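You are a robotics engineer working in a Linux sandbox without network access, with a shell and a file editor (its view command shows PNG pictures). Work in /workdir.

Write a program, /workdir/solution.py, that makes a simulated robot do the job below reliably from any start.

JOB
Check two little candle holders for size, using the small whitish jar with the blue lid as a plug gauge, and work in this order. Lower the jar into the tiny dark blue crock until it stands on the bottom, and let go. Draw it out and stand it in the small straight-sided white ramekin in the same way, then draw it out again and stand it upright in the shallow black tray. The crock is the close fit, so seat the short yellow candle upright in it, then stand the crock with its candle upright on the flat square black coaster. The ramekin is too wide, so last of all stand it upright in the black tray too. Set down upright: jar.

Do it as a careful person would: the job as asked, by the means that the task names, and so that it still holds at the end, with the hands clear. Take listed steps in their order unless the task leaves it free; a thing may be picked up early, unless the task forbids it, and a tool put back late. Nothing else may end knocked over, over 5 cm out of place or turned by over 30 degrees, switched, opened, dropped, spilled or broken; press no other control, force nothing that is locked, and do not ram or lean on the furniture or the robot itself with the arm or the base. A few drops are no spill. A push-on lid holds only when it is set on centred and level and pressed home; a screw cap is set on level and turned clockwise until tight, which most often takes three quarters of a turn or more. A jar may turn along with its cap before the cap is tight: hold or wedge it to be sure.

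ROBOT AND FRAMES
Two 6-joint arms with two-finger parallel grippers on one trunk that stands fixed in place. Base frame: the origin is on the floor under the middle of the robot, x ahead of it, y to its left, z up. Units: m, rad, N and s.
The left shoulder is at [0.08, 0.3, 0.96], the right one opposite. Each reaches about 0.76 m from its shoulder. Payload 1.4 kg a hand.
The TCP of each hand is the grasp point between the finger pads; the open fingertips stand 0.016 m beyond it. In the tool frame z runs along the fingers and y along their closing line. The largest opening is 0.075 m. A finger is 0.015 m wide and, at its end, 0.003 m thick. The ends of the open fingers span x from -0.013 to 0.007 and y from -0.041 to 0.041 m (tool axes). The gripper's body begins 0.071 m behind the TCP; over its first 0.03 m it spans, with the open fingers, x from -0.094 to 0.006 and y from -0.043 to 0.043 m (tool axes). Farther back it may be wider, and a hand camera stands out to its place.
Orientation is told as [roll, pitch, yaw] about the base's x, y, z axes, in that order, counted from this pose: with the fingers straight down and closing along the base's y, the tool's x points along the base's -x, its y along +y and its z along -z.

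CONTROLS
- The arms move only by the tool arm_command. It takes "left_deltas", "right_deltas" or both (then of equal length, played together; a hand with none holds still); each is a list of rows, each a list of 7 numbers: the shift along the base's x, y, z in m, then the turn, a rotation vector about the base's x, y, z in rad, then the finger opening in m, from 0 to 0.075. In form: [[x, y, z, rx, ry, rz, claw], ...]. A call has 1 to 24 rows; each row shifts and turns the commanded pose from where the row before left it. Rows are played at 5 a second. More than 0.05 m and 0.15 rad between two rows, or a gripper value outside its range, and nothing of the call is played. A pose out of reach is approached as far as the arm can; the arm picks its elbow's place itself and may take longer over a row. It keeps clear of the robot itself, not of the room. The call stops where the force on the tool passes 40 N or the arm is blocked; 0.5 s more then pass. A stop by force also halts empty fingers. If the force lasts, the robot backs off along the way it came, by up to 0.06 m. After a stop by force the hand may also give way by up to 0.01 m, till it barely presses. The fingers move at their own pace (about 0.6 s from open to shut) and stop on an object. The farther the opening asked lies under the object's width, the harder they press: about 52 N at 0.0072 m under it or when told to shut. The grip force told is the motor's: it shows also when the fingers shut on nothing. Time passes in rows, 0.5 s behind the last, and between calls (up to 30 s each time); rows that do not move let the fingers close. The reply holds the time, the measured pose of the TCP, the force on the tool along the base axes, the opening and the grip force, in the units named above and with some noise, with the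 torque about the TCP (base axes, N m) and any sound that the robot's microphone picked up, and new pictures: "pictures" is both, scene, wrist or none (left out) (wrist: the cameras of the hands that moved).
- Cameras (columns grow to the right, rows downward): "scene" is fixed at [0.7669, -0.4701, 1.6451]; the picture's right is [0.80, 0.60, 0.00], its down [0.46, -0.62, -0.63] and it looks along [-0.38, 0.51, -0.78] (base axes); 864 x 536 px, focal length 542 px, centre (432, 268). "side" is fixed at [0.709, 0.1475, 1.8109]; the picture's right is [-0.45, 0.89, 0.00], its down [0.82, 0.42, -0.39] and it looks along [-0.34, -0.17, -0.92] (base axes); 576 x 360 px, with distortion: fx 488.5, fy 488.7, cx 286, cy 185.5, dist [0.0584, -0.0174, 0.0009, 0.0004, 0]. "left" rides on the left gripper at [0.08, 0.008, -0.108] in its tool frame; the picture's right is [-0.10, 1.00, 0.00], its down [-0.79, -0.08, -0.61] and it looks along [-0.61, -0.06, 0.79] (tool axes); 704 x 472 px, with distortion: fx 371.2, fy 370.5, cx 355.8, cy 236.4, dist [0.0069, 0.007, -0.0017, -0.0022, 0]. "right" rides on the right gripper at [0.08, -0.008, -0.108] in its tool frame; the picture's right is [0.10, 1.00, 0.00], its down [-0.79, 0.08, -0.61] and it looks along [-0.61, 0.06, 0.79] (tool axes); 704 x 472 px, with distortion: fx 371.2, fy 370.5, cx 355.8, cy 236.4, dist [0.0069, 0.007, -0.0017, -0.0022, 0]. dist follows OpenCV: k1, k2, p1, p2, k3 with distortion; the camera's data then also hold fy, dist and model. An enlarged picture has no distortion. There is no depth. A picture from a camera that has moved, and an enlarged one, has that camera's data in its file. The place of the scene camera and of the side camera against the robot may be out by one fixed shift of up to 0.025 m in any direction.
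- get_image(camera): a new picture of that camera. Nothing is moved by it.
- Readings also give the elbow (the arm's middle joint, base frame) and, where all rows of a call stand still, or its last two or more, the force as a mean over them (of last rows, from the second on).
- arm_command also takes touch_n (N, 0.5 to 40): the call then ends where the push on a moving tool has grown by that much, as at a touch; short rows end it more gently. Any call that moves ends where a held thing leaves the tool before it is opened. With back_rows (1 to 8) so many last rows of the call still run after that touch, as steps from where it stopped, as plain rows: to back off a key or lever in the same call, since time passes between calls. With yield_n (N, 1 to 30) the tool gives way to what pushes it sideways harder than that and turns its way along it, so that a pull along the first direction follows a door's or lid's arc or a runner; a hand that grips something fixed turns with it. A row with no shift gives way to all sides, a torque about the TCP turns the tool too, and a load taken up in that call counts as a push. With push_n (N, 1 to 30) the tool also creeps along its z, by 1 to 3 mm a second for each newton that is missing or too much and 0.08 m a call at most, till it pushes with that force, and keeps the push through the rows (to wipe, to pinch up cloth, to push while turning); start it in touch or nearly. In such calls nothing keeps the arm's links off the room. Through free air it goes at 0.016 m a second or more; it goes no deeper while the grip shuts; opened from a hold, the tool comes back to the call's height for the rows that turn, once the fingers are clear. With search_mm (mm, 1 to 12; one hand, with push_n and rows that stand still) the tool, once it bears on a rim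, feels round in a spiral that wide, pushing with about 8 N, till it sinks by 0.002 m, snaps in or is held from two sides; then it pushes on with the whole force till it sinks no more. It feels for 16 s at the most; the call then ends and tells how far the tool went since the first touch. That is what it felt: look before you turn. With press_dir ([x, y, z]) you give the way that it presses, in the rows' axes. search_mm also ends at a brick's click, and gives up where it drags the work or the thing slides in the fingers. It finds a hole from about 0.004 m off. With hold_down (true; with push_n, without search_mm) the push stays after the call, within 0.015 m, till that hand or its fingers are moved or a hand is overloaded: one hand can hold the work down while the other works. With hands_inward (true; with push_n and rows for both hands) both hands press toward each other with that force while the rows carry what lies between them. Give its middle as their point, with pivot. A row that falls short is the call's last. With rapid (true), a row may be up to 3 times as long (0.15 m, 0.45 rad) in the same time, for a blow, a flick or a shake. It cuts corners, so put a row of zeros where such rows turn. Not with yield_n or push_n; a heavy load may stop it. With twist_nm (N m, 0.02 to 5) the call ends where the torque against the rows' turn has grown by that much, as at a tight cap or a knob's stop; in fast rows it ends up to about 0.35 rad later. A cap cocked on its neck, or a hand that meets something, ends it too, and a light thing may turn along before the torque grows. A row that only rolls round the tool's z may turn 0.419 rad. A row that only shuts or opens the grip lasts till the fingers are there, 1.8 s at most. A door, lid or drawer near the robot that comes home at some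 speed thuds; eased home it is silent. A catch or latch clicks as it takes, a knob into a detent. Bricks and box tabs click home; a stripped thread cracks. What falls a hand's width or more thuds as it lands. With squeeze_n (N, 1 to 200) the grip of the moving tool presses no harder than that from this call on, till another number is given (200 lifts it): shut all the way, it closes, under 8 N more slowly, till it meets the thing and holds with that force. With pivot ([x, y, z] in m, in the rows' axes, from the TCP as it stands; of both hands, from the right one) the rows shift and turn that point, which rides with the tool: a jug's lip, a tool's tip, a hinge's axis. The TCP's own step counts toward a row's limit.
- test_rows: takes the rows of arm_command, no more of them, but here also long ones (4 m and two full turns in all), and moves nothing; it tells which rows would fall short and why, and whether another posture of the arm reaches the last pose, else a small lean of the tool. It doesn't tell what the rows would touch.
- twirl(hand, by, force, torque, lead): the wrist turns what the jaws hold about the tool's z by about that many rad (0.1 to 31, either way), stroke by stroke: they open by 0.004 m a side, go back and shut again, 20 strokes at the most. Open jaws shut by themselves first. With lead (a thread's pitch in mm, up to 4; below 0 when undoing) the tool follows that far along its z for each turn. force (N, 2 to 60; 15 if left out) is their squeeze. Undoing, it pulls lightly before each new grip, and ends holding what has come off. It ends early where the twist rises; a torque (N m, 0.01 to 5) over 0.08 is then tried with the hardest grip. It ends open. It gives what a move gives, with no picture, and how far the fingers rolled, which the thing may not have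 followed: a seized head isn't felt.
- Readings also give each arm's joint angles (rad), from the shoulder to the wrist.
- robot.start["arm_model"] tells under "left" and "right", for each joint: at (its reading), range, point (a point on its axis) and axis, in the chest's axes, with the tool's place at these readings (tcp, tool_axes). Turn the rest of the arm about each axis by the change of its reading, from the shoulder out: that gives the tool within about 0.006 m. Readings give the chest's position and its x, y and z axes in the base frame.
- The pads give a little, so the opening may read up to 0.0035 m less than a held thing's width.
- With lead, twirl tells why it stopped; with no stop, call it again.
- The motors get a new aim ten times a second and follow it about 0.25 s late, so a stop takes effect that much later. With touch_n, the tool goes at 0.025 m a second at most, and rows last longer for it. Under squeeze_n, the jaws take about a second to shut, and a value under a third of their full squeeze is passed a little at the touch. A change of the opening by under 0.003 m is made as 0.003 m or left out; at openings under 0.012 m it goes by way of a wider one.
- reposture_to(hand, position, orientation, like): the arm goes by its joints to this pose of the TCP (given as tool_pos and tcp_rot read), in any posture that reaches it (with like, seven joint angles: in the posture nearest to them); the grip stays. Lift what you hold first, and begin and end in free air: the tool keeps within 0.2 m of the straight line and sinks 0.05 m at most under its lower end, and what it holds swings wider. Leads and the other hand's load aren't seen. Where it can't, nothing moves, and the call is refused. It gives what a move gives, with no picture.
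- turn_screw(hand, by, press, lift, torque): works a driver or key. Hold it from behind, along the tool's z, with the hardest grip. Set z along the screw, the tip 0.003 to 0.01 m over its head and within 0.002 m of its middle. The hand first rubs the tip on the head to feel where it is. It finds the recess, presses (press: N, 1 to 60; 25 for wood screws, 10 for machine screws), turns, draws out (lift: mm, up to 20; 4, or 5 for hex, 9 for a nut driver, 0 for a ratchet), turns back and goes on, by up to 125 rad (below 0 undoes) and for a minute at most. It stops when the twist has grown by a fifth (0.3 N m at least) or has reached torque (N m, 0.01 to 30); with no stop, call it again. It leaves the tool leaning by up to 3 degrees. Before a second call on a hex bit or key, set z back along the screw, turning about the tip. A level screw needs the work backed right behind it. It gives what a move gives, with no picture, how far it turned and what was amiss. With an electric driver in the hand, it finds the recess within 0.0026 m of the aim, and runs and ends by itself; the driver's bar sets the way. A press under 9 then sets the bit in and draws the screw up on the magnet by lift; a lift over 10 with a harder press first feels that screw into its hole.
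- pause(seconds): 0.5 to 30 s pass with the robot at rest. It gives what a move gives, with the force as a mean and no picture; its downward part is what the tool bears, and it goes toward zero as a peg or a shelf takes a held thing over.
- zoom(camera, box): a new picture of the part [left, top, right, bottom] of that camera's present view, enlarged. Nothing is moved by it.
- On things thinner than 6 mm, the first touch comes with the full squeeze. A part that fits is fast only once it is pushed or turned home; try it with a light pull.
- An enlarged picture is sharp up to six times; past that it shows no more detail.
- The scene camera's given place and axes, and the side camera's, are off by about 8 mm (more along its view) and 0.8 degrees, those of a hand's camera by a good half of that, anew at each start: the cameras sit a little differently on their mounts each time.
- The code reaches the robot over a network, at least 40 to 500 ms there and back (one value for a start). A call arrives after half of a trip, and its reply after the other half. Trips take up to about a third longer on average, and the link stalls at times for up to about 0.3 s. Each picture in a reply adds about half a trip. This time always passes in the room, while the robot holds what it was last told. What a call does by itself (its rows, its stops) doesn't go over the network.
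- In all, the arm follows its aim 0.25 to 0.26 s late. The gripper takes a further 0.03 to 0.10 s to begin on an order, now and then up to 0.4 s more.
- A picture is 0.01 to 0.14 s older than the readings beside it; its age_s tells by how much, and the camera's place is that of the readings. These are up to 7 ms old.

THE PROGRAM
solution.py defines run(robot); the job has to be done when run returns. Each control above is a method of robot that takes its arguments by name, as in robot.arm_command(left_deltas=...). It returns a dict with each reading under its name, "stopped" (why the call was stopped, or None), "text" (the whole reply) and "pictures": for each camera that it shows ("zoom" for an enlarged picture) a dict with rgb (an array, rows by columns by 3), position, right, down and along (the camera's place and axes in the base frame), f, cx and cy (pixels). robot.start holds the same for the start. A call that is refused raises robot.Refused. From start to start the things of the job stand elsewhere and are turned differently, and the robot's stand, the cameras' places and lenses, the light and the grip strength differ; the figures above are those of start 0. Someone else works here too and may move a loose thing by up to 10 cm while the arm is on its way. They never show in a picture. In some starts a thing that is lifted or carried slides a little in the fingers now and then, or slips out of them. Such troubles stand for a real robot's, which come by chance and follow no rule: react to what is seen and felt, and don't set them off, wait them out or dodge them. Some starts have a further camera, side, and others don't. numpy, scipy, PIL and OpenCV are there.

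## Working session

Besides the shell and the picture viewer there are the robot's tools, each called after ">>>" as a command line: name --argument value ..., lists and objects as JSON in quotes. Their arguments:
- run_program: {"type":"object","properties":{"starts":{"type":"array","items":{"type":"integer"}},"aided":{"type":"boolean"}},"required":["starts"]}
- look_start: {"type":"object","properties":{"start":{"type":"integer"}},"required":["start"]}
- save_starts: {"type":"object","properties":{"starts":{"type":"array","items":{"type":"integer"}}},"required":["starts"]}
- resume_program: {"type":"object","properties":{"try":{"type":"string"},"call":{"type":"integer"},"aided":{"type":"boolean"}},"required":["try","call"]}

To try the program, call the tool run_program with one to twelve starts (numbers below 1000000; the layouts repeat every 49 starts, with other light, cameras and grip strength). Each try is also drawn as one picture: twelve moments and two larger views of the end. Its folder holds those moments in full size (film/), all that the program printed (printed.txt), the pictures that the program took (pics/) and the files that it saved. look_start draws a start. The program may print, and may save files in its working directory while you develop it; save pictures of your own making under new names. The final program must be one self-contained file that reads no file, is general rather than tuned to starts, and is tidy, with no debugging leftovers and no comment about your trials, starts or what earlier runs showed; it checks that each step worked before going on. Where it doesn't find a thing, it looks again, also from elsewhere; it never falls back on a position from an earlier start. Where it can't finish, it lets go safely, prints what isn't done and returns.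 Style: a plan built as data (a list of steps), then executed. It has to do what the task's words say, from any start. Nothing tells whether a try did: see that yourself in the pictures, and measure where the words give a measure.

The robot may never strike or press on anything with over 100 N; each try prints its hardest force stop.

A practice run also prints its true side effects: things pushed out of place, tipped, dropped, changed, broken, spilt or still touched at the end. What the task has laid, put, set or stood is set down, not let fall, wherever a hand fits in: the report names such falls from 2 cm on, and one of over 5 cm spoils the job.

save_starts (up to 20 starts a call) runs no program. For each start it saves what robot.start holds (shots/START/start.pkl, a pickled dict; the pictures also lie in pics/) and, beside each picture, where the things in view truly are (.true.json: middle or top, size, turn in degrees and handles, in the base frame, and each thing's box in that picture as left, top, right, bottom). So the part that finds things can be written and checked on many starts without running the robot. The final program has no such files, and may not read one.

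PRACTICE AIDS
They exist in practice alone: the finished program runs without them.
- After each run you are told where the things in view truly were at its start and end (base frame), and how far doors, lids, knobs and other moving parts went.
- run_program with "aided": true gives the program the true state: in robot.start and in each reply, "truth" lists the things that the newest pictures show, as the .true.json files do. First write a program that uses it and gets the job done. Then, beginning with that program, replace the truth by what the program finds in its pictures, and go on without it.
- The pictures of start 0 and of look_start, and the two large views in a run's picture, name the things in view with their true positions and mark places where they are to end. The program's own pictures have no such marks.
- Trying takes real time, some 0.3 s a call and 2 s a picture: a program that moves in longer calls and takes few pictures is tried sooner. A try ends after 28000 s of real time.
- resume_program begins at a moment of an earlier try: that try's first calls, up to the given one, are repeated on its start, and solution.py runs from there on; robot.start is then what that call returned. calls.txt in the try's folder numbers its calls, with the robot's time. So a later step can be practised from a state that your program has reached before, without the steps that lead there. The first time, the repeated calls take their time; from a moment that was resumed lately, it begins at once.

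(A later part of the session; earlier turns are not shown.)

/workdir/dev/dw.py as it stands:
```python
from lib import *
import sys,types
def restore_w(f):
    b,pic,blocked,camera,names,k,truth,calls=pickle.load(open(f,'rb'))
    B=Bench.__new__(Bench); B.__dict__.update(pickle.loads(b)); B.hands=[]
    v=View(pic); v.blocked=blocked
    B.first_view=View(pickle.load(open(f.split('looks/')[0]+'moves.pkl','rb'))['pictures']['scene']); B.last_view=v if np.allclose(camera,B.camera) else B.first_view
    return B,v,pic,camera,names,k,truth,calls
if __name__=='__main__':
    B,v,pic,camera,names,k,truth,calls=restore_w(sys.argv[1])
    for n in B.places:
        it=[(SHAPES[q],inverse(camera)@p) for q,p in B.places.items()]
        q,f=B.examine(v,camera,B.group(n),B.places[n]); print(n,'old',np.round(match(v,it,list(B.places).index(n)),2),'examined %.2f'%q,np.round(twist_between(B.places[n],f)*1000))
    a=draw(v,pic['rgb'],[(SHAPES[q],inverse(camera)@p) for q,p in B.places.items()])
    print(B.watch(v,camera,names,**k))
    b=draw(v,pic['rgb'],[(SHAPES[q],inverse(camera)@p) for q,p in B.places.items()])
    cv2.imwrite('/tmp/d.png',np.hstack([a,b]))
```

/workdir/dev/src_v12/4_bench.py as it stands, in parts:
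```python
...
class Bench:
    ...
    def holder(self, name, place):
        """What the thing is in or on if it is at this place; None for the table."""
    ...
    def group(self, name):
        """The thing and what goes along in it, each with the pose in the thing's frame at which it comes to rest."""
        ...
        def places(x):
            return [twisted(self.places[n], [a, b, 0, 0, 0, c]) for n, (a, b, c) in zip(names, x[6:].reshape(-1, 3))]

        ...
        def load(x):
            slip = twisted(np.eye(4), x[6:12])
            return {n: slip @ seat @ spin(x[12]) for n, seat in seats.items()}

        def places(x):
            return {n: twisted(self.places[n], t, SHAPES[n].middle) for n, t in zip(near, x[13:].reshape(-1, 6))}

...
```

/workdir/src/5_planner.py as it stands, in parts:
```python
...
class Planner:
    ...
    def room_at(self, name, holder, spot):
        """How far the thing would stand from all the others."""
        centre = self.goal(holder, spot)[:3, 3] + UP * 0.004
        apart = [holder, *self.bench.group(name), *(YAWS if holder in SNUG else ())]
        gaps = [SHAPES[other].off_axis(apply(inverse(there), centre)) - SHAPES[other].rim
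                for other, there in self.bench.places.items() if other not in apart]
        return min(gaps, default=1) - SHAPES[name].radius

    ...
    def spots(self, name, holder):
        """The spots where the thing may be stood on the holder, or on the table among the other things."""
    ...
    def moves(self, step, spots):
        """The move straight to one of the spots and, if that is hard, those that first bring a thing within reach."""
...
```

```bash
cd /workdir && cat src/4_bench.py && cut -c1-260 runs/047_start140/printed.txt | tail -90
```

```text
# ---------------------------------------------------------------- the map of the things

AREA = (0.05, 0.89, -0.6, 0.72)
HOLDERS = ['crock', 'ramekin', 'coaster', 'tray']
SNUG = HOLDERS[:2]
SURE = {'ramekin': 0.7, 'crock': 0.58, 'candle': 0.74, 'jar': 0.66, 'tray': 0.58, 'coaster': 0.76}
SURE_ENLARGED, SURE_TOGETHER = 0.6, 0.5
SLIDES = mm([0, 12, 24, 36])
LEANS, WEDGE_LEANS = np.radians([65, 40, 115]), np.radians([35, 55, 90])
YAWS = {'tray': np.arange(20) * np.pi / 20, 'coaster': np.arange(6) * np.pi / 12}
WICK = mm(np.mgrid[-3:3.1:0.4, -3:3.1:0.4, 50:53.1:1.5].reshape(3, -1).T)


def alike(place, other):
    return np.linalg.norm((place - other)[:3, 3]) < 0.02 and place[:3, 2] @ other[:3, 2] > 0.9


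class Bench:
    """Where the things are that are not in a hand.

    A thing in `refuted` has gone astray and may have toppled; its entry lists where it was sought in vain.
    """

    def __init__(self, robot, hands):
        self.robot, self.hands, self.places, self.refuted, self.leniency = robot, hands, {}, {}, 0
        self.first_view = self.last_view = View(robot.start['pictures']['scene'])
        self.camera = self.first_view.pose

    def holder(self, name, place):
        """What the thing is in or on if it is at this place; None for the table."""
        for other in HOLDERS[HOLDERS.index(name) + 1 if name in HOLDERS else 0:]:
            if other in self.places:
                shape, there = SHAPES[other], self.places[other]
                middle = apply(inverse(there) @ place, SHAPES[name].middle)
                if shape.inset(middle) > 0 and (upright(there) or 0 < middle[2] < shape.height):
                    return other

    def level(self, holder):
        return self.places[holder][2, 3] + SHAPES[holder].floor if holder else TABLE

    def wedged(self, name, place):
        """Whether the thing, at this place, is caught aslant in the mouth of a standing holder."""
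        holder = self.holder(name, place)
        return holder in SNUG and upright(self.places[holder]) and abs(place[2, 2]) < 0.9

    def rested(self, name, place):
        """The place brought down onto what is under it, and straightened if it is nearly upright."""
        holder = self.holder(name, place)
        level = self.level(holder)
        if upright(place):
            place = frame(place[:3, 3]) @ spin(np.arctan2(place[1, 0], place[0, 0]))
        elif self.wedged(name, place):
            cos, sin = abs(place[2, 2]), np.sin(lean(place))
            sunk = 2 * (SHAPES[holder].bore - SHAPES[name].rim * cos) * cos / sin
            level += max(SHAPES[holder].depth - sunk, 0)
        return shifted(place, UP * (level - SHAPES[name].lowest(place)))

    def depth(self, name, place):
        """How far the thing has to rise from this place to be clear of what it stands in."""
        holder = self.holder(name, place)
        return SHAPES[holder].depth if holder else 0

    def group(self, name):
        """The thing and what goes along in it, each with the pose in the thing's frame at which it comes to rest."""
        group = {name: np.eye(4)}
        for other, place in self.places.items():
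            if name in SNUG and self.holder(other, place) == name:
                group[other] = inverse(self.places[name]) @ place
                if not self.wedged(other, place):
                    seat = frame(axes=group[other][:3, :3])
                    group[other] = shifted(seat, UP * (SHAPES[name].floor - SHAPES[other].lowest(seat)))
        return group

    def carrier(self, name):
        """The thing itself, or the holder that it stands snugly in."""
        holder = self.holder(name, self.places[name]) if name else None
        return holder if holder in SNUG else name

    def tucked_away(self, name):
        """Whether the thing is in a toppled holder, where it may have slid and may not show."""
        return name in self.places and self.carrier(name) != name and not upright(self.places[self.carrier(name)])

    def gaps(self, name, points):
        """How near the points come to each thing that does not go along with the named one."""
        return {other: SHAPES[other].distance(apply(inverse(there), points)).min()
                for other, there in self.places.items() if other not in self.group(name)}

    def possible(self, name, place):
        """Whether the thing can be at this place, given where the others are."""
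        shape, holder = SHAPES[name], self.holder(name, place)
        if holder in SNUG:
            fits = (shape.radius < SHAPES[holder].rim - 0.005 and upright(self.places[holder])
                    and (self.rested(name, place) - place)[2, 3] < 0.012)
        else:
            fits = not holder or name not in YAWS
        gaps = self.gaps(name, apply(place, 0.4 * shape.middle + 0.6 * shape.grid.reshape(-1, 3)))
        return fits and (name in HOLDERS or all(gap > 0 for other, gap in gaps.items() if other != holder))

    def novelty(self, name, place):
        """From 0 to 1, how far this place looks otherwise than at first; it has to if the thing has toppled there."""
        axis = np.outer(np.linspace(0.2, 1.8, 9), SHAPES[name].middle)
        pixels = self.first_view.pixels(apply(inverse(self.camera) @ place, axis))
        change = (self.last_view.colours(pixels) - self.first_view.colours(pixels)) * self.first_view.contrast
        return ramp(ramp(np.linalg.norm(change, axis=1), 4, 10).mean(), 0.1, 0.4)

    def misgiving(self, name, place):
        """What speaks against a sighting: it was refuted before, is far from the last one, or leans on nothing."""
        way = np.linalg.norm((place - self.places.get(name, place))[:2, 3])
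        room = min(self.gaps(name, apply(place, SHAPES[name].grid.reshape(-1, 3))).values(), default=1)
        return (0.1 * sum(alike(place, other) for other in self.refuted.get(name, ())) + 0.15 * ramp(way, 0.2, 0.35)
                + 0.3 * ramp(abs(np.sin(2 * lean(place))), 0.3, 0.5) * ramp(room, 0.006, 0.012))

    def unsteady(self, name):
        return name in self.refuted and name not in YAWS

    def missed(self, name):
        """Notes that the thing is not where the map has it, and returns the setback."""
        if name in self.places:
            self.refuted.setdefault(name, []).append(self.places[name])
        return Setback(f'the {name} is not where it should be')

    def put(self, group, place):
        self.places.update({name: place @ seat for name, seat in group.items()})

    def scene_view(self, about=None):
        """A new picture from the scene camera, with the arms and their loads masked; enlarged if about a point."""
        back, whole = inverse(self.camera), self.first_view
        if about is None:
            view = self.last_view = View(self.robot.get_image(camera='scene')['pictures']['scene'])
        else:
            middle = apply(back, about)
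            half = whole.size / 2 / np.clip(middle[2] / whole.focal[0] / 0.0005, 2, 6)
            centre = np.clip(whole.pixels(middle), half, whole.size - half)
            box = np.r_[centre - half, centre + half].astype(int).tolist()
            view = View(self.robot.zoom(camera='scene', box=box)['pictures']['zoom'], enlarged=True)
        for hand in self.hands:
            loads = [apply(hand.pose @ seat, SHAPES[name].middle) for name, seat in hand.load.items()]
            for point in apply(back, [*hand.limbs(hand.pose), *loads]):
                centre = tuple(np.round(view.pixels(point)).astype(int).tolist())
                cv2.circle(view.blocked, centre, int(0.045 * view.focal[0] / max(point[2], 0.1)), 1, -1)
        return view

    def examine(self, view, camera, group, place):
        """How well a group of things shows near a place, and where it fits the picture best."""
        name, back = next(iter(group)), inverse(camera)
        shape, snug = SHAPES[name], self.holder(name, place) in SNUG and not self.wedged(name, place)
        others = {n: p for n, p in self.places.items() if n not in group}

        def scene(x):
            return ([(SHAPES[n], back @ twisted(place, x, shape.middle) @ seat) for n, seat in group.items()]
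                    + [(SHAPES[n], back @ p) for n, p in others.items()])

        def judge(tipping, reaches):
            sigma = [0.02, 0.02, 1e-4 if snug else 0.015, tipping, tipping, 0.2]
            x, _ = fit(view, scene, range(len(group)), sigma, reaches)
            agreements, found = [match(view, scene(x), k) for k in range(len(group))], twisted(place, x, shape.middle)
            quality = agreements[0].edges * max(one.tint for one in agreements) * min(1, agreements[0].shown + 0.45)
            ray = apply(found, shape.middle) - camera[:3, 3]
            found = shifted(found, ray * (shape.lowest(place) - shape.lowest(found)) / ray[2])
            return quality * self.possible(name, found) * (upright(found) or self.novelty(name, found)), found

        wide, narrow = (12, 9, 6, 4, 3, 2, 2), (5, 4, 3, 2, 2)
        ways = [(1e-4, wide if view.enlarged or shape.core.any() else narrow)] + [(1e-4, narrow)] * view.enlarged
        if self.unsteady(name) and not snug:
            ways.append((0.2, ways[0][1]))
        return max((judge(*way) for way in ways), key=lambda entry: entry[0])

    def wedgings(self, view, camera, name, holder):
        """The likeliest places at which the thing may be caught aslant in the holder."""
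        back, there = inverse(camera), self.places[holder]
        poses = np.concatenate([SHAPES[name].toppled(24, tilt) for tilt in WEDGE_LEANS])
        places = [self.rested(name, shifted(pose, there[:3, 3] + 0.025 * pose[:3, 2] * pose[2, 2])) for pose in poses]
        shrink = int(0.003 * view.focal[0] / np.linalg.norm((back @ there)[:3, 3])) + 1

        def unlikeness(place):
            return -resemblance(view, [(SHAPES[name], back @ place), (SHAPES[holder], back @ there)], shrink)

        return sorted(places, key=unlikeness)[:3]

    def sightings(self, view, camera, name, box):
        """The likeliest places for the thing in a box of the table, each with its quality; the best comes first."""
        group, shape, on_table = self.group(name), SHAPES[name], frame(UP * TABLE)
        items = [(SHAPES[n], seat) for n, seat in group.items()]
        guesses = sweep(view, camera, items, on_table @ spin(YAWS.get(name, np.zeros(1))), box, 5)
        holders = [holder for holder in SNUG if holder in self.places and name not in HOLDERS]
        guesses += [self.places[holder] for holder in holders]
        if self.unsteady(name):
            guesses += [place for holder in holders for place in self.wedgings(view, camera, name, holder)]
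            box = self.around(self.places[name], 0.24) if box is AREA else box
            guesses += [self.places[name], *sweep(view, camera, items, on_table @ shape.toppled(24), box, 10)]
            if view.enlarged:
                poses = on_table @ np.concatenate([shape.toppled(16, tilt) for tilt in LEANS])
                guesses += sweep(view, camera, items, poses, box, 6)
            if name == 'jar':
                guesses += sweep(view, camera, items, on_table @ shape.toppled(1, np.pi), box, 3)
        found = [self.examine(view, camera, group, self.rested(name, guess)) for guess in guesses]
        found = [(quality - self.misgiving(name, place), place) for quality, place in found]
        return sorted(found, key=lambda entry: -entry[0])

    def hunt(self, name, leads):
        """The best sighting of a thing that may have toppled, in enlarged parts of the scene camera's view."""
        best, searched = (0, None), []
        for lead in leads:
            middle = apply(lead, SHAPES[name].middle)
            if best[0] < 0.8 and len(searched) < 4 and all(np.abs(middle - other).max() > 0.08 for other in searched):
                view = self.scene_view(about=middle)
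                quality, place = self.sightings(view, self.camera, name, self.around(lead, 0.12))[0]
                if quality > best[0]:
                    best = quality, self.wick_up(view, place) if name == 'candle' else place
                searched.append(middle)
        return best

    def find(self, view, camera, name, box, least):
        """Searches a box of the table for the thing, and puts it on the map if it shows well enough."""
        found = self.sightings(view, camera, name, box)
        quality, place = found[0] if found else (0, None)
        if self.unsteady(name):
            leads = [place for quality, place in found if quality > 0.3]
            leads = leads[:1] + [self.places[name]] + leads[1:] if camera is self.camera else leads[:1]
            closer, enough = self.hunt(name, leads), SURE_ENLARGED + (least - SURE[name]) / 2
            if closer[0] > enough or camera is self.camera:
                (quality, place), least = closer, enough
        if quality >= least:
            self.put(self.group(name), self.rested(name, place))
        return quality >= least

    def wick_up(self, view, place):
        """The candle's place, turned end for end if the picture shows that its wick is at the other end."""
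        ends = [place, place @ twisted(np.eye(4), [0, 0, 0, np.pi, 0, 0], SHAPES['candle'].middle)]
        for near, far in ends, ends[::-1]:
            if unit(apply(inverse(near), self.camera[:3, 3]))[2] > 0.33:
                colours = view.colours(view.pixels(apply(inverse(self.camera) @ near, WICK))) * view.contrast
                return near if np.linalg.norm(colours - np.median(colours, 0), axis=1).max() > 12 else far
        return place

    @staticmethod
    def around(place, reach):
        return np.repeat(place[:2, 3], 2) + [-reach, reach - 0.001] * 2

    def watch(self, view, camera, names, anywhere=False):
        """Brings the places of the things up to date; returns those that the picture does not show.

        A thing is sought near its place on the map, unless it has none, or is astray and `anywhere` is set.
        """
        unseen = []
        for name in names:
            if self.tucked_away(name):
                if anywhere:
                    self.find(view, camera, name, AREA, 1)
                continue
            box, least = AREA, SURE[name] - self.leniency
            if name in self.places and not (anywhere and name in self.refuted):
                group, place = self.group(name), self.places[name]
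                quality, found = self.examine(view, camera, group, place)
                if quality >= (SURE_TOGETHER if len(self.group(self.carrier(name))) > 1 else SURE[name]):
                    if np.linalg.norm(twist_between(place, found) * [1, 1, 0, 0, 0, SHAPES[name].core[0]]) > 0.009:
                        self.put(group, self.rested(name, found))
                    continue
                box, least = self.around(place, 0.12), max(SURE[name], quality + 0.15)
            if not self.find(view, camera, name, box, least):
                unseen.append(name)
        return unseen

    def level_camera(self, view):
        """Corrects the scene camera's height and slant from the sizes and shapes of the things on the table."""
        names = list(self.places)

        def places(x):
            return [twisted(self.places[n], [a, b, 0, 0, 0, c]) for n, (a, b, c) in zip(names, x[6:].reshape(-1, 3))]

        def scene(x):
            back = inverse(twisted(self.camera, x[:6]))
            return [(SHAPES[n], back @ place) for n, place in zip(names, places(x))]

        x, _ = fit(view, scene, range(len(names)), [0.011] * 3 + [0.008] * 3 + [0.2] * 3 * len(names), (5, 4, 3, 2, 2))
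        self.camera, self.places = twisted(self.camera, x[:6]), dict(zip(names, places(x)))

    def look(self, hand, name, loose=False, close=False):
        """Takes a picture with the hand, and corrects the hand's pose, its load and the map by it.

        The named thing has to show in it, unless it is too `close` for that. If `loose`, it is not taken
        to stand level on anything.
        """
        view, pose, spread = hand.view(), hand.pose, hand.spread()
        back = inverse(pose @ hand.mount)
        near = [n for n, place in self.places.items() if n == name or self.within_view(view, n, back @ place)]
        root = self.carrier(name)
        seats, names, held = hand.load, list(hand.load) + near, len(hand.load)
        plays = [[0.004, 0.004, 0.006, 0.08, 0.08, 0.2] if (loose and n == name) or self.unsteady(n)
                 else [0.003, 0.003, 0.0003, 0.001, 0.001, 0.02 if n in YAWS else 0.2] for n in near]
        sigma = np.concatenate([np.ones(6), [0.004, 0.001, 0.004, 0.015, 0.06, 0.015, 0.2], *plays])

        def load(x):
            slip = twisted(np.eye(4), x[6:12])
            return {n: slip @ seat @ spin(x[12]) for n, seat in seats.items()}

        def places(x):
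            return {n: twisted(self.places[n], t, SHAPES[n].middle) for n, t in zip(near, x[13:].reshape(-1, 6))}

        def scene(x):
            back = inverse(twisted(pose, spread @ x[:6]) @ hand.mount)
            return ([(SHAPES[n], inverse(hand.mount) @ seat) for n, seat in load(x).items()]
                    + [(SHAPES[n], back @ place) for n, place in places(x).items()])

        x = np.zeros(len(sigma))
        target = [names.index(n) for n in self.group(root) if n in names and not self.tucked_away(n)]
        if held:
            tries = []
            for slide in SLIDES:
                start = np.r_[x[:6], -slide * pose[2, :3], x[9:]]
                tries.append(seek(view, scene, range(held), sigma * (1 + slide / 0.02), start))
                if match(view, scene(tries[-1]), 0).edges > 0.8:
                    break
            seats = load(max(tries, key=lambda x: sum(match(view, scene(x), 0)[::2])))
        if near and not hand.looks:
            x = seek(view, scene, sorted(range(len(names)), key=lambda k: -share_shown(view, scene(x), k)), sigma, x)
        elif target and close and share_shown(view, scene(x), target[0]) < 0.25:
            name = None
        elif target:
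            x = seek(view, scene, target, sigma, x)
        x, _ = fit(view, scene, range(len(names)), sigma, (8, 5, 3), x)
        agreeing = [k for k in range(len(names)) if k < held or k in target or match(view, scene(x), k).quality > 0.4]
        x, doubt = fit(view, scene, agreeing, sigma, (3, 2, 2), x) if agreeing else (x, np.eye(len(x)))
        if not hand.looks and len(agreeing) < 2:
            raise Setback(f'the {hand.side} hand cannot take its bearings')
        for n in filter(None, (hand.held, name)):
            if match(view, scene(x), names.index(n)).edges < 0.57 - self.leniency:
                raise self.missed(n)
        hand.learn(x[:6], doubt[:6, :6])
        hand.load = load(x)
        self.places.update(places(x))

    @staticmethod
    def within_view(view, name, pose):
        middle = apply(pose, SHAPES[name].middle)
        margin = view.focal[0] * SHAPES[name].radius / max(middle[2], 0.05)
        return middle[2] > 0.03 and (np.abs(view.pixels(middle) - view.size / 2) < view.size / 2 + margin).all()
Setback: the jar has been moved.
Setback: the jar has slipped out of the fingers.
Setback: the jar has slipped out of the fingers.
Setback: the jar has slipped out of the fingers.
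Setback: the candle is not where it should be.
Setback: no hand can move the jar.
Setback: no hand can move the jar.
Setback: no hand can move the jar.
Setback: no hand can move the jar.
Setback: no hand can move the jar.
Setback: no hand can move the jar.
Setback: no hand can move the jar.
Setback: no hand can move the jar.
Setback: no hand can move the jar.
Not done: standing the jar in or on the ramekin.
Not done: standing the jar in or on the tray.
Not done: standing the candle in or on the crock.
Not done: standing the crock in or on the coaster.
Not done: standing the ramekin in or on the tray.
```

```bash
cd /workdir && cut -c1-300 runs/047_start140/dbg.txt | tail -120 | head -90; cat dev/lib.py; cat dev/ly5.py
```

```text
  c207 t420 l n1 d[0.0 0.0 4.0] got[0.1 0.3 0.3] F[-2 1 1] o41.2 g32 
  c208 t422 l n4 d[0.0 0.0 0.0] got[1.1 0.1 0.7] F[-1 -0 0] o75.1 g0 
  c209 t424 l n7 d[-57.4 21.6 44.2] got[-53.2 20.1 44.2] F[4 -2 0] o75.1 g0 
L28 c210 l jar: ram 0.95/1.0 cro 0.66/1.0 coa 0.97/0.3 jar 0.84/0.9 | jump[-0.8 -0.2 -1.4][-0.4 0.1 0.1] z0.5 lean0.8 0.4s 
  c211 t430 l n24 d[-217.7 290.4 45.2] got[-220.6 292.6 42.9] F[1 -2 -1] o75.1 g0 
  c212 t433 l n12 d[-136.3 108.9 29.6] got[-135.3 108.4 29.6] F[0 -3 -4] o75.1 g0 
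HUNT c214 jar 0.80 [559 123 917] [0.01 -0.00 1.00] true [556 111 917] 0
W19 c214 unseen ['candle'] moved ['jar[0 0]'] maperr ram[2 12] cro[6 11] can[3 11] tra[-0 10] coa[4 12] jar[3 12] jar axis[0.00 0.00 1.00] truetilt 0
  c215 t447 l n20 d[122.9 -96.1 2.6] got[123.0 -95.8 6.1] F[1 2 2] o75.1 g0 
  c216 t452 r n20 d[118.1 92.2 3.3] got[116.5 91.8 2.9] F[-0 -1 -0] o74.9 g0 
W20 c217 unseen ['candle'] moved [] maperr ram[2 12] cro[6 11] can[3 11] tra[-0 10] coa[4 12] jar[3 12] jar axis[0.00 0.00 1.00] truetilt 0
  c218 t458 l n20 d[45.0 -146.8 -3.6] got[40.5 -146.5 -6.4] F[-2 2 -3] o75.1 g0 
  c219 t463 r n20 d[44.0 145.6 0.8] got[45.6 144.8 3.3] F[3 -0 2] o74.9 g0 
W21 c220 unseen ['candle'] moved [] maperr ram[2 12] cro[6 11] can[3 11] tra[-0 10] coa[4 12] jar[3 12] jar axis[0.00 0.00 1.00] truetilt 0
  c221 t468 l n20 d[-161.7 240.3 2.7] got[-156.4 238.2 5.6] F[1 -2 -1] o75.1 g0 
  c222 t473 r n20 d[-161.9 -238.5 -3.2] got[-161.8 -238.0 -3.7] F[1 2 -2] o74.9 g0 
  c223 t478 l n20 d[176.6 -140.1 -24.5] got[173.4 -138.3 -26.4] F[-4 -1 -4] o75.1 g0 
W22 c224 unseen ['candle'] moved [] maperr ram[2 12] cro[6 11] can[3 11] tra[-0 10] coa[4 12] jar[3 12] jar axis[0.00 0.00 1.00] truetilt 0
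  c225 t483 l n20 d[9.5 -174.6 1.6] got[9.1 -172.1 2.6] F[-4 3 -5] o75.1 g0 
W23 c226 unseen ['candle'] moved [] maperr ram[2 12] cro[6 11] can[3 11] tra[-0 10] coa[4 12] jar[3 12] jar axis[0.00 0.00 1.00] truetilt 0
  c227 t488 l n20 d[-93.7 -146.4 -0.8] got[-92.9 -147.3 -1.6] F[-2 4 -3] o75.1 g0 
W24 c228 unseen ['candle'] moved [] maperr ram[2 12] cro[6 11] can[3 11] tra[-0 10] coa[4 12] jar[3 12] jar axis[0.00 0.00 1.00] truetilt 0
  c229 t494 l n24 d[-44.5 425.9 12.0] got[-42.5 425.8 8.6] F[2 1 -0] o75.1 g0 
  c230 t496 l n4 d[-50.6 34.8 10.3] got[-51.7 33.5 12.4] F[-1 -1 -3] o75.1 g0 
  c231 t501 r n20 d[177.1 141.9 -19.6] got[174.4 139.7 -18.2] F[-4 0 -3] o74.9 g0 
W25 c232 unseen ['candle'] moved [] maperr ram[2 12] cro[6 11] can[3 11] tra[-0 10] coa[4 12] jar[3 12] jar axis[0.00 0.00 1.00] truetilt 0
  c233 t506 r n20 d[6.8 172.7 -1.3] got[8.1 172.6 -2.2] F[-3 -1 -3] o74.9 g0 
W26 c234 unseen ['candle'] moved [] maperr ram[2 12] cro[6 11] can[3 11] tra[-0 10] coa[4 12] jar[3 12] jar axis[0.00 0.00 1.00] truetilt 0
  c235 t511 r n20 d[-95.3 141.7 1.5] got[-96.1 141.5 0.9] F[-1 -4 -3] o74.9 g0 
W27 c236 unseen ['candle'] moved [] maperr ram[2 12] cro[6 11] can[3 11] tra[-0 10] coa[4 12] jar[3 12] jar axis[0.00 0.00 1.00] truetilt 0
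  c237 t517 r n24 d[31.1 -322.5 10.3] got[32.9 -320.8 12.0] F[2 0 3] o74.9 g0 
  c238 t520 r n12 d[-117.4 -131.2 10.1] got[-117.9 -132.6 11.5] F[0 1 -1] o74.9 g0 
SETBACK c238 the candle is not where it should be
HUNT c240 candle 1.00 [424 1 900] [0.76 0.65 -0.00] true [420 -10 900] 90
HUNT c241 jar 0.80 [559 123 917] [0.01 -0.00 1.00] true [556 111 917] 0
W28 c241 unseen [] moved ['candle[-18 -16]', 'jar[0 0]'] maperr ram[2 12] cro[6 11] can[4 11] tra[-0 10] coa[4 12] jar[3 12] jar axis[0.00 0.00 1.00] truetilt 0 candle axis[0.76 0.65 -0.00] truetilt 90
MOVE none
SETBACK c241 no hand can move the jar
HUNT c243 candle 1.00 [424 1 900] [0.76 0.66 -0.01] true [420 -10 900] 90
HUNT c245 jar 0.82 [559 123 917] [0.01 -0.00 1.00] true [556 111 917] 0
W29 c245 unseen [] moved ['candle[0 -0]', 'jar[-0 0]'] maperr ram[2 12] cro[6 11] can[4 11] tra[-0 10] coa[4 12] jar[3 12] jar axis[0.00 0.00 1.00] truetilt 0 candle axis[0.76 0.66 -0.01] truetilt 90
MOVE none
SETBACK c245 no hand can move the jar
HUNT c247 candle 1.00 [424 1 900] [0.76 0.65 -0.00] true [420 -10 900] 90
HUNT c249 jar 0.83 [559 123 917] [0.01 -0.00 1.00] true [556 111 917] 0
W30 c249 unseen [] moved ['candle[-0 0]', 'jar[-0 -0]'] maperr ram[2 12] cro[6 11] can[4 11] tra[-0 10] coa[4 12] jar[3 12] jar axis[0.00 0.00 1.00] truetilt 0 candle axis[0.76 0.65 -0.00] truetilt 90
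MOVE none
  c250 t580 l n24 d[212.4 -266.1 -41.3] got[210.0 -262.8 -40.8] F[-3 2 -3] o75.1 g0 
  c251 t582 l n8 d[38.7 -138.3 8.3] got[41.1 -138.8 10.6] F[-2 1 -2] o75.1 g0 
W31 c252 unseen [] moved [] maperr ram[2 12] cro[6 11] can[4 11] tra[-0 10] coa[4 12] jar[3 12] jar axis[0.00 0.00 1.00] truetilt 0 candle axis[0.76 0.65 -0.00] truetilt 90
L29 c253 l None: ram 0.95/0.7 cro 0.75/1.0 can 0.94/1.0 coa 1.00/0.8 jar 0.84/0.8 | jump[0.1 15.1 -4.7][0.7 1.5 0.1] 1.6s 
MOVE none
  c254 t590 l n24 d[-119.7 269.1 21.3] got[-119.6 266.8 20.2] F[3 -0 3] o75.1 g0 
  c255 t593 l n12 d[-131.7 125.8 10.4] got[-129.8 123.9 8.9] F[1 -3 -4] o75.1 g0 
  c256 t599 r n24 d[205.0 256.6 -11.4] got[203.3 257.0 -13.9] F[-4 -2 -3] o74.9 g0 
  c257 t603 r n16 d[47.6 222.3 -22.0] got[48.2 219.9 -22.8] F[1 -1 1] o74.9 g0 
W32 c258 unseen [] moved [] maperr ram[2 12] cro[5 11] can[3 12] tra[-0 10] coa[5 10] jar[3 12] jar axis[-0.02 -0.01 1.00] truetilt 0 candle axis[0.77 0.64 -0.01] truetilt 90
L30 c259 r None: ram 0.93/0.5 cro 0.85/0.7 can 0.98/1.0 tra 0.87/0.7 coa 0.93/0.7 jar 0.76/1.0 | jump[3.9 4.3 -3.3][-2.3 0.7 -0.5] 2.4s 
MOVE none
SETBACK c259 no hand can move the jar
  c260 t612 r n24 d[-140.7 -375.8 18.7] got[-140.2 -374.0 20.5] F[-0 2 0] o74.9 g0 
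  c261 t614 r n10 d[-116.1 -102.7 15.3] got[-116.4 -98.8 13.2] F[-0 2 -3] o74.9 g0 
HUNT c263 candle 1.00 [424 1 900] [0.76 0.65 -0.00] true [420 -10 900] 90
HUNT c265 jar 0.82 [559 123 917] [0.00 0.00 1.00] true [556 111 917] 0
W33 c265 unseen [] moved ['candle[-1 1]', 'jar[-1 0]'] maperr ram[2 12] cro[4 12] can[4 11] tra[-0 9] coa[4 10] jar[3 12] jar axis[0.00 0.00 1.00] truetilt 0 candle axis[0.76 0.65 -0.00] truetilt 90
MOVE none
SETBACK c265 no hand can move the jar
HUNT c267 candle 1.00 [424 1 900] [0.76 0.65 -0.00] true [420 -10 900] 90
HUNT c269 jar 0.82 [559 123 917] [0.01 -0.00 1.00] true [556 111 917] 0
W34 c269 unseen [] moved ['candle[-0 0]', 'jar[-0 0]'] maperr ram[2 12] cro[4 12] can[4 11] tra[-0 9] coa[4 10] jar[3 12] jar axis[0.00 0.00 1.00] truetilt 0 candle axis[0.76 0.65 -0.00] truetilt 90
MOVE none
SETBACK c269 no hand can move the jar
HUNT c271 candle 1.00 [424 1 900] [0.76 0.65 -0.00] true [420 -10 900] 90
HUNT c273 jar 0.82 [559 123 917] [0.01 -0.00 1.00] true [556 111 917] 0
W35 c273 unseen [] moved ['candle[0 -0]', 'jar[-0 0]'] maperr ram[2 12] cro[4 12] can[4 11] tra[-0 9] coa[4 10] jar[3 12] jar axis[0.00 0.00 1.00] truetilt 0 candle axis[0.76 0.65 -0.00] truetilt 90
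MOVE none
  c274 t677 l n24 d[192.7 -196.7 -29.3] got[187.9 -194.5 -28.4] F[-2 1 -2] o75.1 g0 
  c275 t681 l n16 d[61.7 -186.9 -2.6] got[65.8 -184.2 0.1] F[-4 2 -4] o75.1 g0 
W36 c276 unseen [] moved [] maperr ram[2 12] cro[4 12] can[4 11] tra[-0 9] coa[4 10] jar[3 12] jar axis[0.00 0.00 1.00] truetilt 0 candle axis[0.76 0.65 -0.00] truetilt 90
L31 c277 l None: ram 0.94/0.7 cro 0.81/0.6 can 0.87/1.0 tra 0.86/0.2 coa 0.99/1.0 jar 0.84/1.0 | jump[0.2 14.7 -4.4][0.6 1.6 0.0] 2.1s 
MOVE none
  c278 t689 l n24 d[-149.2 296.3 22.7] got[-147.9 294.7 23.3] F[2 -0 1] o75.1 g0 
  c279 t691 l n6 d[-106.9 86.7 7.9] got[-109.7 84.0 5.5] F[1 -4 -4] o75.1 g0 
  c280 t697 r n24 d[223.8 303.1 -26.6] got[222.9 300.4 -25.7] F[-4 -2 -4] o74.9 g0 
  c281 t700 r n12 d[52.4 142.1 -3.8] got[53.9 139.6 -3.5] F[-7 -4 -4] o74.9 g0 
W37 c282 unseen [] moved [] maperr ram[2 12] cro[4 11] can[3 11] tra[-1 10] coa[5 10] jar[3 12] jar axis[-0.00 -0.02 1.00] truetilt 0 candle axis[0.76 0.65 -0.01] truetilt 90
L32 c283 r None: ram 0.96/0.4 cro 0.68/0.6 can 0.98/1.0 tra 0.88/0.7 coa 0.97/0.8 jar 0.61/0.1 | jump[5.9 6.0 -6.3][-2.3 1.1 -0.5] 2.1s 
MOVE none
SETBACK c283 no hand can move the jar
  c284 t708 r n24 d[-155.7 -325.0 14.0] got[-153.4 -322.7 13.1] F[0 0 -1] o74.9 g0 
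import glob, pickle, json, numpy as np
exec(''.join(open(f).read() for f in sorted(glob.glob('/workdir/src/[0-9]_*.py'))))
NAME={'miniature jar':'jar','miniature blue crock':'crock','ramekin':'ramekin','votive candle':'candle','slate coaster':'coaster','black drip tray':'tray'}
def load(i): return pickle.load(open(f'/workdir/shots/{i}/start.pkl','rb'))
def places(truth):
    return {NAME[a['name']]:frame([*a['centre'][:2],a['foot_top_z'][0]],turn([0,0,np.radians(a['yaw'])])) for a in truth if a['name'] in NAME and 'centre' in a}
def start_truth(i):
    P={}
    for f in glob.glob(f'/workdir/shots/{i}/pics/*.true.json'): P.update(places(json.load(open(f))['things']))
    return P
def draw(view,rgb,items):
    im=rgb[...,::-1].copy(); im[view.blocked>0]=im[view.blocked>0]//2+np.uint8([0,40,0])
    for k in range(len(items)):
        for u in outline(view,items,k,150)[1]:
            if np.abs(u).max()<3000: cv2.circle(im,tuple(np.round(u*16).astype(int)),12,(0,0,255),-1,cv2.LINE_AA,4)
    return im
from lib import *
import types,time,sys
part=int(sys.argv[1]); OLD=len(sys.argv)>2 and sys.argv[2]=='old'
if OLD:
    _tg=Planner.toppled_grips; Planner.toppled_grips=lambda s,n,r:[g for g in _tg(s,n,r) if g.awkwardness<5]
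for i in range(part,40,2):
  rb=types.SimpleNamespace(start=load(i)); H=[Hand(rb,h) for h in ('left','right')]; B=Bench(rb,H); v=View(rb.start['pictures']['scene']); B.places=start_truth(i); B.level_camera(v); pl=Planner(B,H); pl.find_table_spots(v)
  for h in H: h.looks=1
  rng=np.random.default_rng(i); B.places=start_truth(i); states=[]
  for step in PLAN[:5]:
    for k in range(4):
        m=pl.next_move(step); g=pl.goal(m.holder,m.spot); states.append((dict(B.places),m.name,g)); B.put(B.group(m.name),g)
        if m.holder: break
  for k,(P,name,g) in enumerate(states):
    if name=='ramekin': continue
    B.places=dict(P); B.refuted={name:[]}; grp=B.group(name)
    for _ in range(200):
        u=rng.uniform()**1.5; c=P[name][:3,3]*(1-u)+g[:3,3]*u+rng.normal(size=3)*.03; c[2]=TABLE
        p=frame(c)@spin(rng.uniform(0,7))@SHAPES[name].toppled(1)[0]
        if min(SHAPES[o].off_axis(apply(inverse(q),apply(p,SHAPES[name].grid.reshape(-1,3)))).min()-SHAPES[o].rim for o,q in B.places.items() if o not in grp)>0.001: break
    else: continue
    B.put(grp,p); t=time.time(); o=[]; ok=False; start=dict(B.places)
    for r in range(6):
        m=pl.next_move(Step(name,None))
        o.append('%s:%.0f%s%s'%(m.name,m.effort,'' if upright(m.attitude) else 'L','s' if m.grip and m.grip.skew else ''))
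        if m.effort>UNWORKABLE: break
        B.put(B.group(m.name),pl.goal(None,m.spot)@m.attitude)
        if upright(B.places[name]): ok=True; break
    if not ok: pickle.dump((i,start,name,pl.table_spots,dict(B.places)),open('/tmp/ly_%d_%d.pkl'%(i,k),'wb'))
    print('OK ' if ok else 'BAD',i,k,name,np.round(apply(p,SHAPES[name].middle)[:2],2),'%4.0f'%np.degrees(bearing(p)),*o,'%.0fs'%(time.time()-t),flush=True)
```

View /workdir/runs/047_start140/film.png

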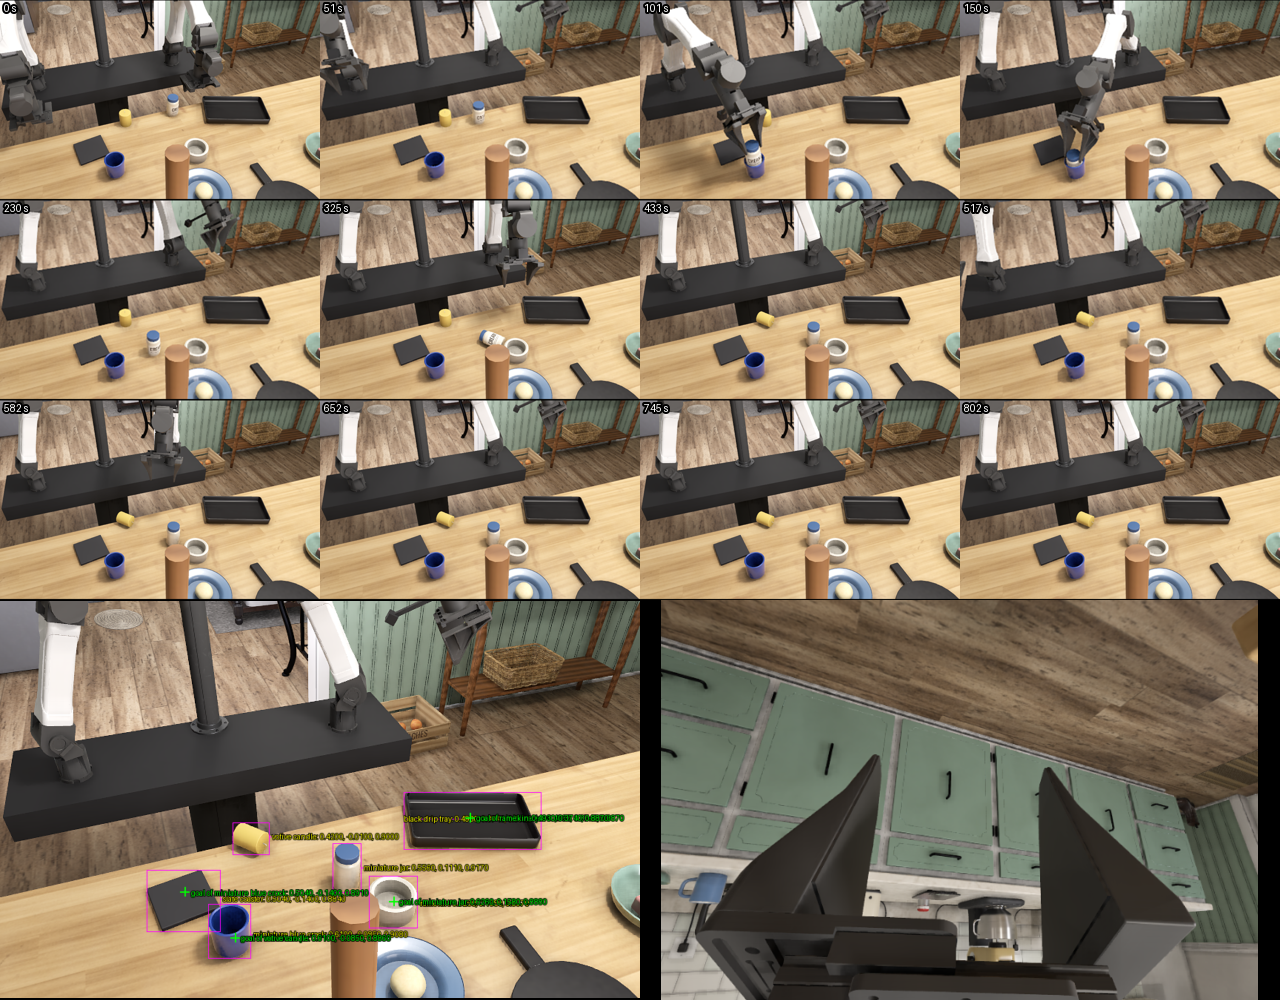

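```bash
cd /workdir/dev && cat > /tmp/p140.py <<'E'
import sys; sys.path.insert(0,'/workdir/dev')
from dw import *
B,v,pic,camera,names,k,truth,calls=restore_w('/workdir/runs/047_start140/looks/w029.pkl')
B.robot=None
st=pickle.load(open('/workdir/runs/047_start140/moves.pkl','rb'))
print(st.keys())
for n,p in B.places.items(): print(n,np.round(p[:3,3],3),np.round(p[:3,2],2),B.holder(n,p), list(B.group(n)))
print(B.refuted.keys())
pl=Planner(B,[])
print(pl.room_at('jar','ramekin',np.zeros(3)), pl.spots('jar','ramekin'))
E
python3 /tmp/p140.py; grep -n "MOVE" /workdir/runs/047_start140/dbg.txt | head -20; grep -n "MOVE" -B3 -A8 /workdir/dev/*.py | grep -v "^--" | head -50
```

```text
dict_keys(['stopped', 'text', 'time_s', 'left_tool_pos', 'left_tcp_rot', 'left_ft_force', 'left_moment', 'left_opening', 'left_grip_force', 'left_joint angles', 'left_elbow', 'right_tool_pos', 'right_tcp_rot', 'right_ft_force', 'right_moment', 'right_opening', 'right_grip_force', 'right_joint angles', 'right_elbow', 'chest position', 'chest axes', 'pictures', 'arm_model'])
ramekin [0.628 0.17  0.88 ] [-0. -0.  1.] None ['ramekin']
crock [ 0.616 -0.074  0.88 ] [-0. -0.  1.] None ['crock']
candle [ 0.405 -0.015  0.9  ] [ 0.76  0.65 -0.  ] None ['candle']
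tray [0.493 0.384 0.88 ] [-0. -0.  1.] None ['tray']
coaster [ 0.508 -0.128  0.88 ] [ 0. -0.  1.] None ['coaster']
jar [0.559 0.123 0.88 ] [0. 0. 1.] None ['jar']
dict_keys(['jar', 'candle'])
-0.03203689027174743 []
5:MOVE right jar > crock [0 0 0] tilt 50 effort 0.7  skew 0.00 h 63
10:MOVE right jar > crock [0 0 0] tilt 50 effort 0.7  skew 0.00 h 63
17:MOVE right jar > crock [0 0 0] tilt 50 effort 0.7  skew 0.00 h 63
66:MOVE left jar > ramekin [0 0 0] tilt 65 effort 3.4  skew 0.00 h 63
73:MOVE left jar > ramekin [0 0 0] tilt 65 effort 3.4  skew 0.00 h 63
103:MOVE left jar > ramekin [0 0 0] tilt 45 effort 0.4  skew 0.00 h 50
138:MOVE left jar > ramekin [0 0 0] tilt 45 effort 0.8  skew 0.00 h 50
172:MOVE left jar > None [575 100 880] tilt 60 effort 9.0  skew 0.00 h 48
177:MOVE left jar > None [550 125 880] tilt 60 effort 8.3  skew 0.00 h 48
183:MOVE left jar > None [550 125 880] tilt 60 effort 7.6  skew 0.00 h 48
260:MOVE none
265:MOVE none
270:MOVE none
275:MOVE none
282:MOVE none
289:MOVE none
294:MOVE none
299:MOVE none
304:MOVE none
311:MOVE none
/workdir/dev/falls.py-5-    for i,l in enumerate(L):
/workdir/dev/falls.py-6-        if l.startswith('SETBACK') and 'slipped' in l:
/workdir/dev/falls.py-7-            name=l.split()[3]; art=any(x.startswith('DROP') for x in L[max(0,i-6):i])
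/workdir/dev/falls.py:8:            nxt=[k for k in range(i+1,len(L)) if L[k].startswith('MOVE')]; 
/workdir/dev/falls.py-9-            h=[x for x in L[i:(nxt[0] if nxt else None)] if x.startswith('HUNT') and ' '+name+' ' in x]
/workdir/dev/falls.py-10-            if not h: continue
/workdir/dev/falls.py-11-            m=re.search(r'true \[(.*?)\] (\S+)',h[0]); 
/workdir/dev/falls.py-12-            if not m or len(m.group(1).split())<3: continue
/workdir/dev/falls.py-13-            print('ART' if art else 'NAT',d.split('/')[-2],name,m.group(1),m.group(2))
/workdir/dev/holds.py-2-for f in sorted(glob.glob('/workdir/runs/'+sys.argv[1]+'/dbg.txt')):
/workdir/dev/holds.py-3-    out=[];cur=None;name=''
/workdir/dev/holds.py-4-    for l in open(f):
/workdir/dev/holds.py:5:        if l.startswith('MOVE'): name=l.split()[2][:3]
/workdir/dev/holds.py-6-        m=re.match(r'  c(\d+) t(\d+) (\w) .* o(\S+) g(\d+)',l)
/workdir/dev/holds.py-7-        if not m: continue
/workdir/dev/holds.py-8-        o=float(m[4])
/workdir/dev/holds.py-9-        if o<73.5:
/workdir/dev/holds.py-10-            if cur is None: cur=[name+':',o]; 
/workdir/dev/holds.py-11-            elif abs(o-cur[-1])>0.35: cur+=['c'+m[1],o]
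/workdir/dev/holds.py-12-        elif cur and m[3]==side: out.append(' '.join(map(str,cur))); cur=None
/workdir/dev/holds.py-13-        if o<73.5: side=m[3]
/workdir/dev/hook.py-67-    _D.w+=1; pickle.dump((_state(b),_D.pic,view.blocked,camera,list(names),k,dict(_D.truth),_D.calls),open('looks/w%03d.pkl'%_D.w,'wb')); return dict(b.places)
/workdir/dev/hook.py-68-_wrap(Bench,'watch',_watch0,_watch1)
/workdir/dev/hook.py-69-def _move1(p,c,m,step):
/workdir/dev/hook.py:70:    if m.grip is None: return _say('MOVE none')
/workdir/dev/hook.py-71-    z=inverse(m.grip.seat)[:3,2] if not isinstance(m,Setback) else 0
/workdir/dev/hook.py:72:    if not isinstance(m,Setback): _say('MOVE',m.grip.hand.side,m.name,'>',m.holder,_f(m.spot,1000,0),'tilt %.0f effort %.1f'%(np.arctan2(z[0],-z[2])*57.3,m.effort),'' if upright(m.attitude) else 'LYING','skew %.2f h %.0f'%(m.grip.skew,apply(inverse(m.grip.seat),UP*PINCH)[2]*1000))
/workdir/dev/hook.py-73-_wrap(Planner,'next_move',None,_move1)
/workdir/dev/hook.py-74-_wrap(Bench,'hunt',None,lambda b,c,r,n,leads:_say('HUNT c%d'%_D.calls,n,'%.2f'%r[0],*([_f(apply(r[1],SHAPES[n].middle),1000,0),_f(r[1][:3,2],1,2)] if r[0] else []),'true',_f(_D.truth.get(n,{}).get('centre',0),1000,0),_D.truth.get(n,{}).get('tilt')))
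/workdir/dev/hook.py-75-_init=Setback.__init__
/workdir/dev/hook.py-76-def _setback(s,*a): _init(s,*a); _say('SETBACK c%d'%_D.calls,*a)
/workdir/dev/hook.py-77-Setback.__init__=_setback
/workdir/dev/hook.py-78-_run=run
/workdir/dev/hook.py-79-def run(robot):
/workdir/dev/hook.py-80-    os.makedirs('looks',exist_ok=True); _D.log=open('dbg.txt','w'); _D.moves=open('moves.pkl','wb'); pickle.dump({q:w for q,w in robot.start.items() if q!='truth'},_D.moves); _D.n=_D.calls=_D.w=0; _D.pic=robot.start['pictures']['scene']; _D.truth={}; _D.last={}
/workdir/dev/slips.py-6-    tot+=1
/workdir/dev/slips.py-7-    for i,l in enumerate(L):
/workdir/dev/slips.py-8-        if l.startswith('SETBACK') and 'slipped' in l:
/workdir/dev/slips.py:9:            mv=[x for x in L[:i] if x.startswith('MOVE')]; 
/workdir/dev/slips.py-10-            j=max([k for k in range(i) if re.match(r'  c\d+ .* n6 d\[0.0 0.0 0.0\]',L[k])] or [0])
/workdir/dev/slips.py-11-            cs=[x for x in L[j:i] if x.startswith('  c')]
/workdir/dev/slips.py-12-            t=[int(re.search(r' t(\d+)',x).group(1)) for x in cs]
/workdir/dev/slips.py-13-            got=[list(map(float,re.search(r'got\[(.*?)\]',x).group(1).split())) for x in cs]
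/workdir/dev/slips.py-14-            s=[round(sum(g[k] for g in got)) for k in range(3)]
/workdir/dev/slips.py-15-            h=[x for x in L[i:] if x.startswith('HUNT') or 'truetilt' in x]
/workdir/dev/slips.py-16-            print(d.split('/')[-2],mv[-1][5:32] if mv else '','| after',t[-1]-t[0] if t else '','s moved',s,'|',re.findall(r'true.*',h[0])[0][:30] if h else '')
/workdir/dev/slips.py-17-print(tot)
```

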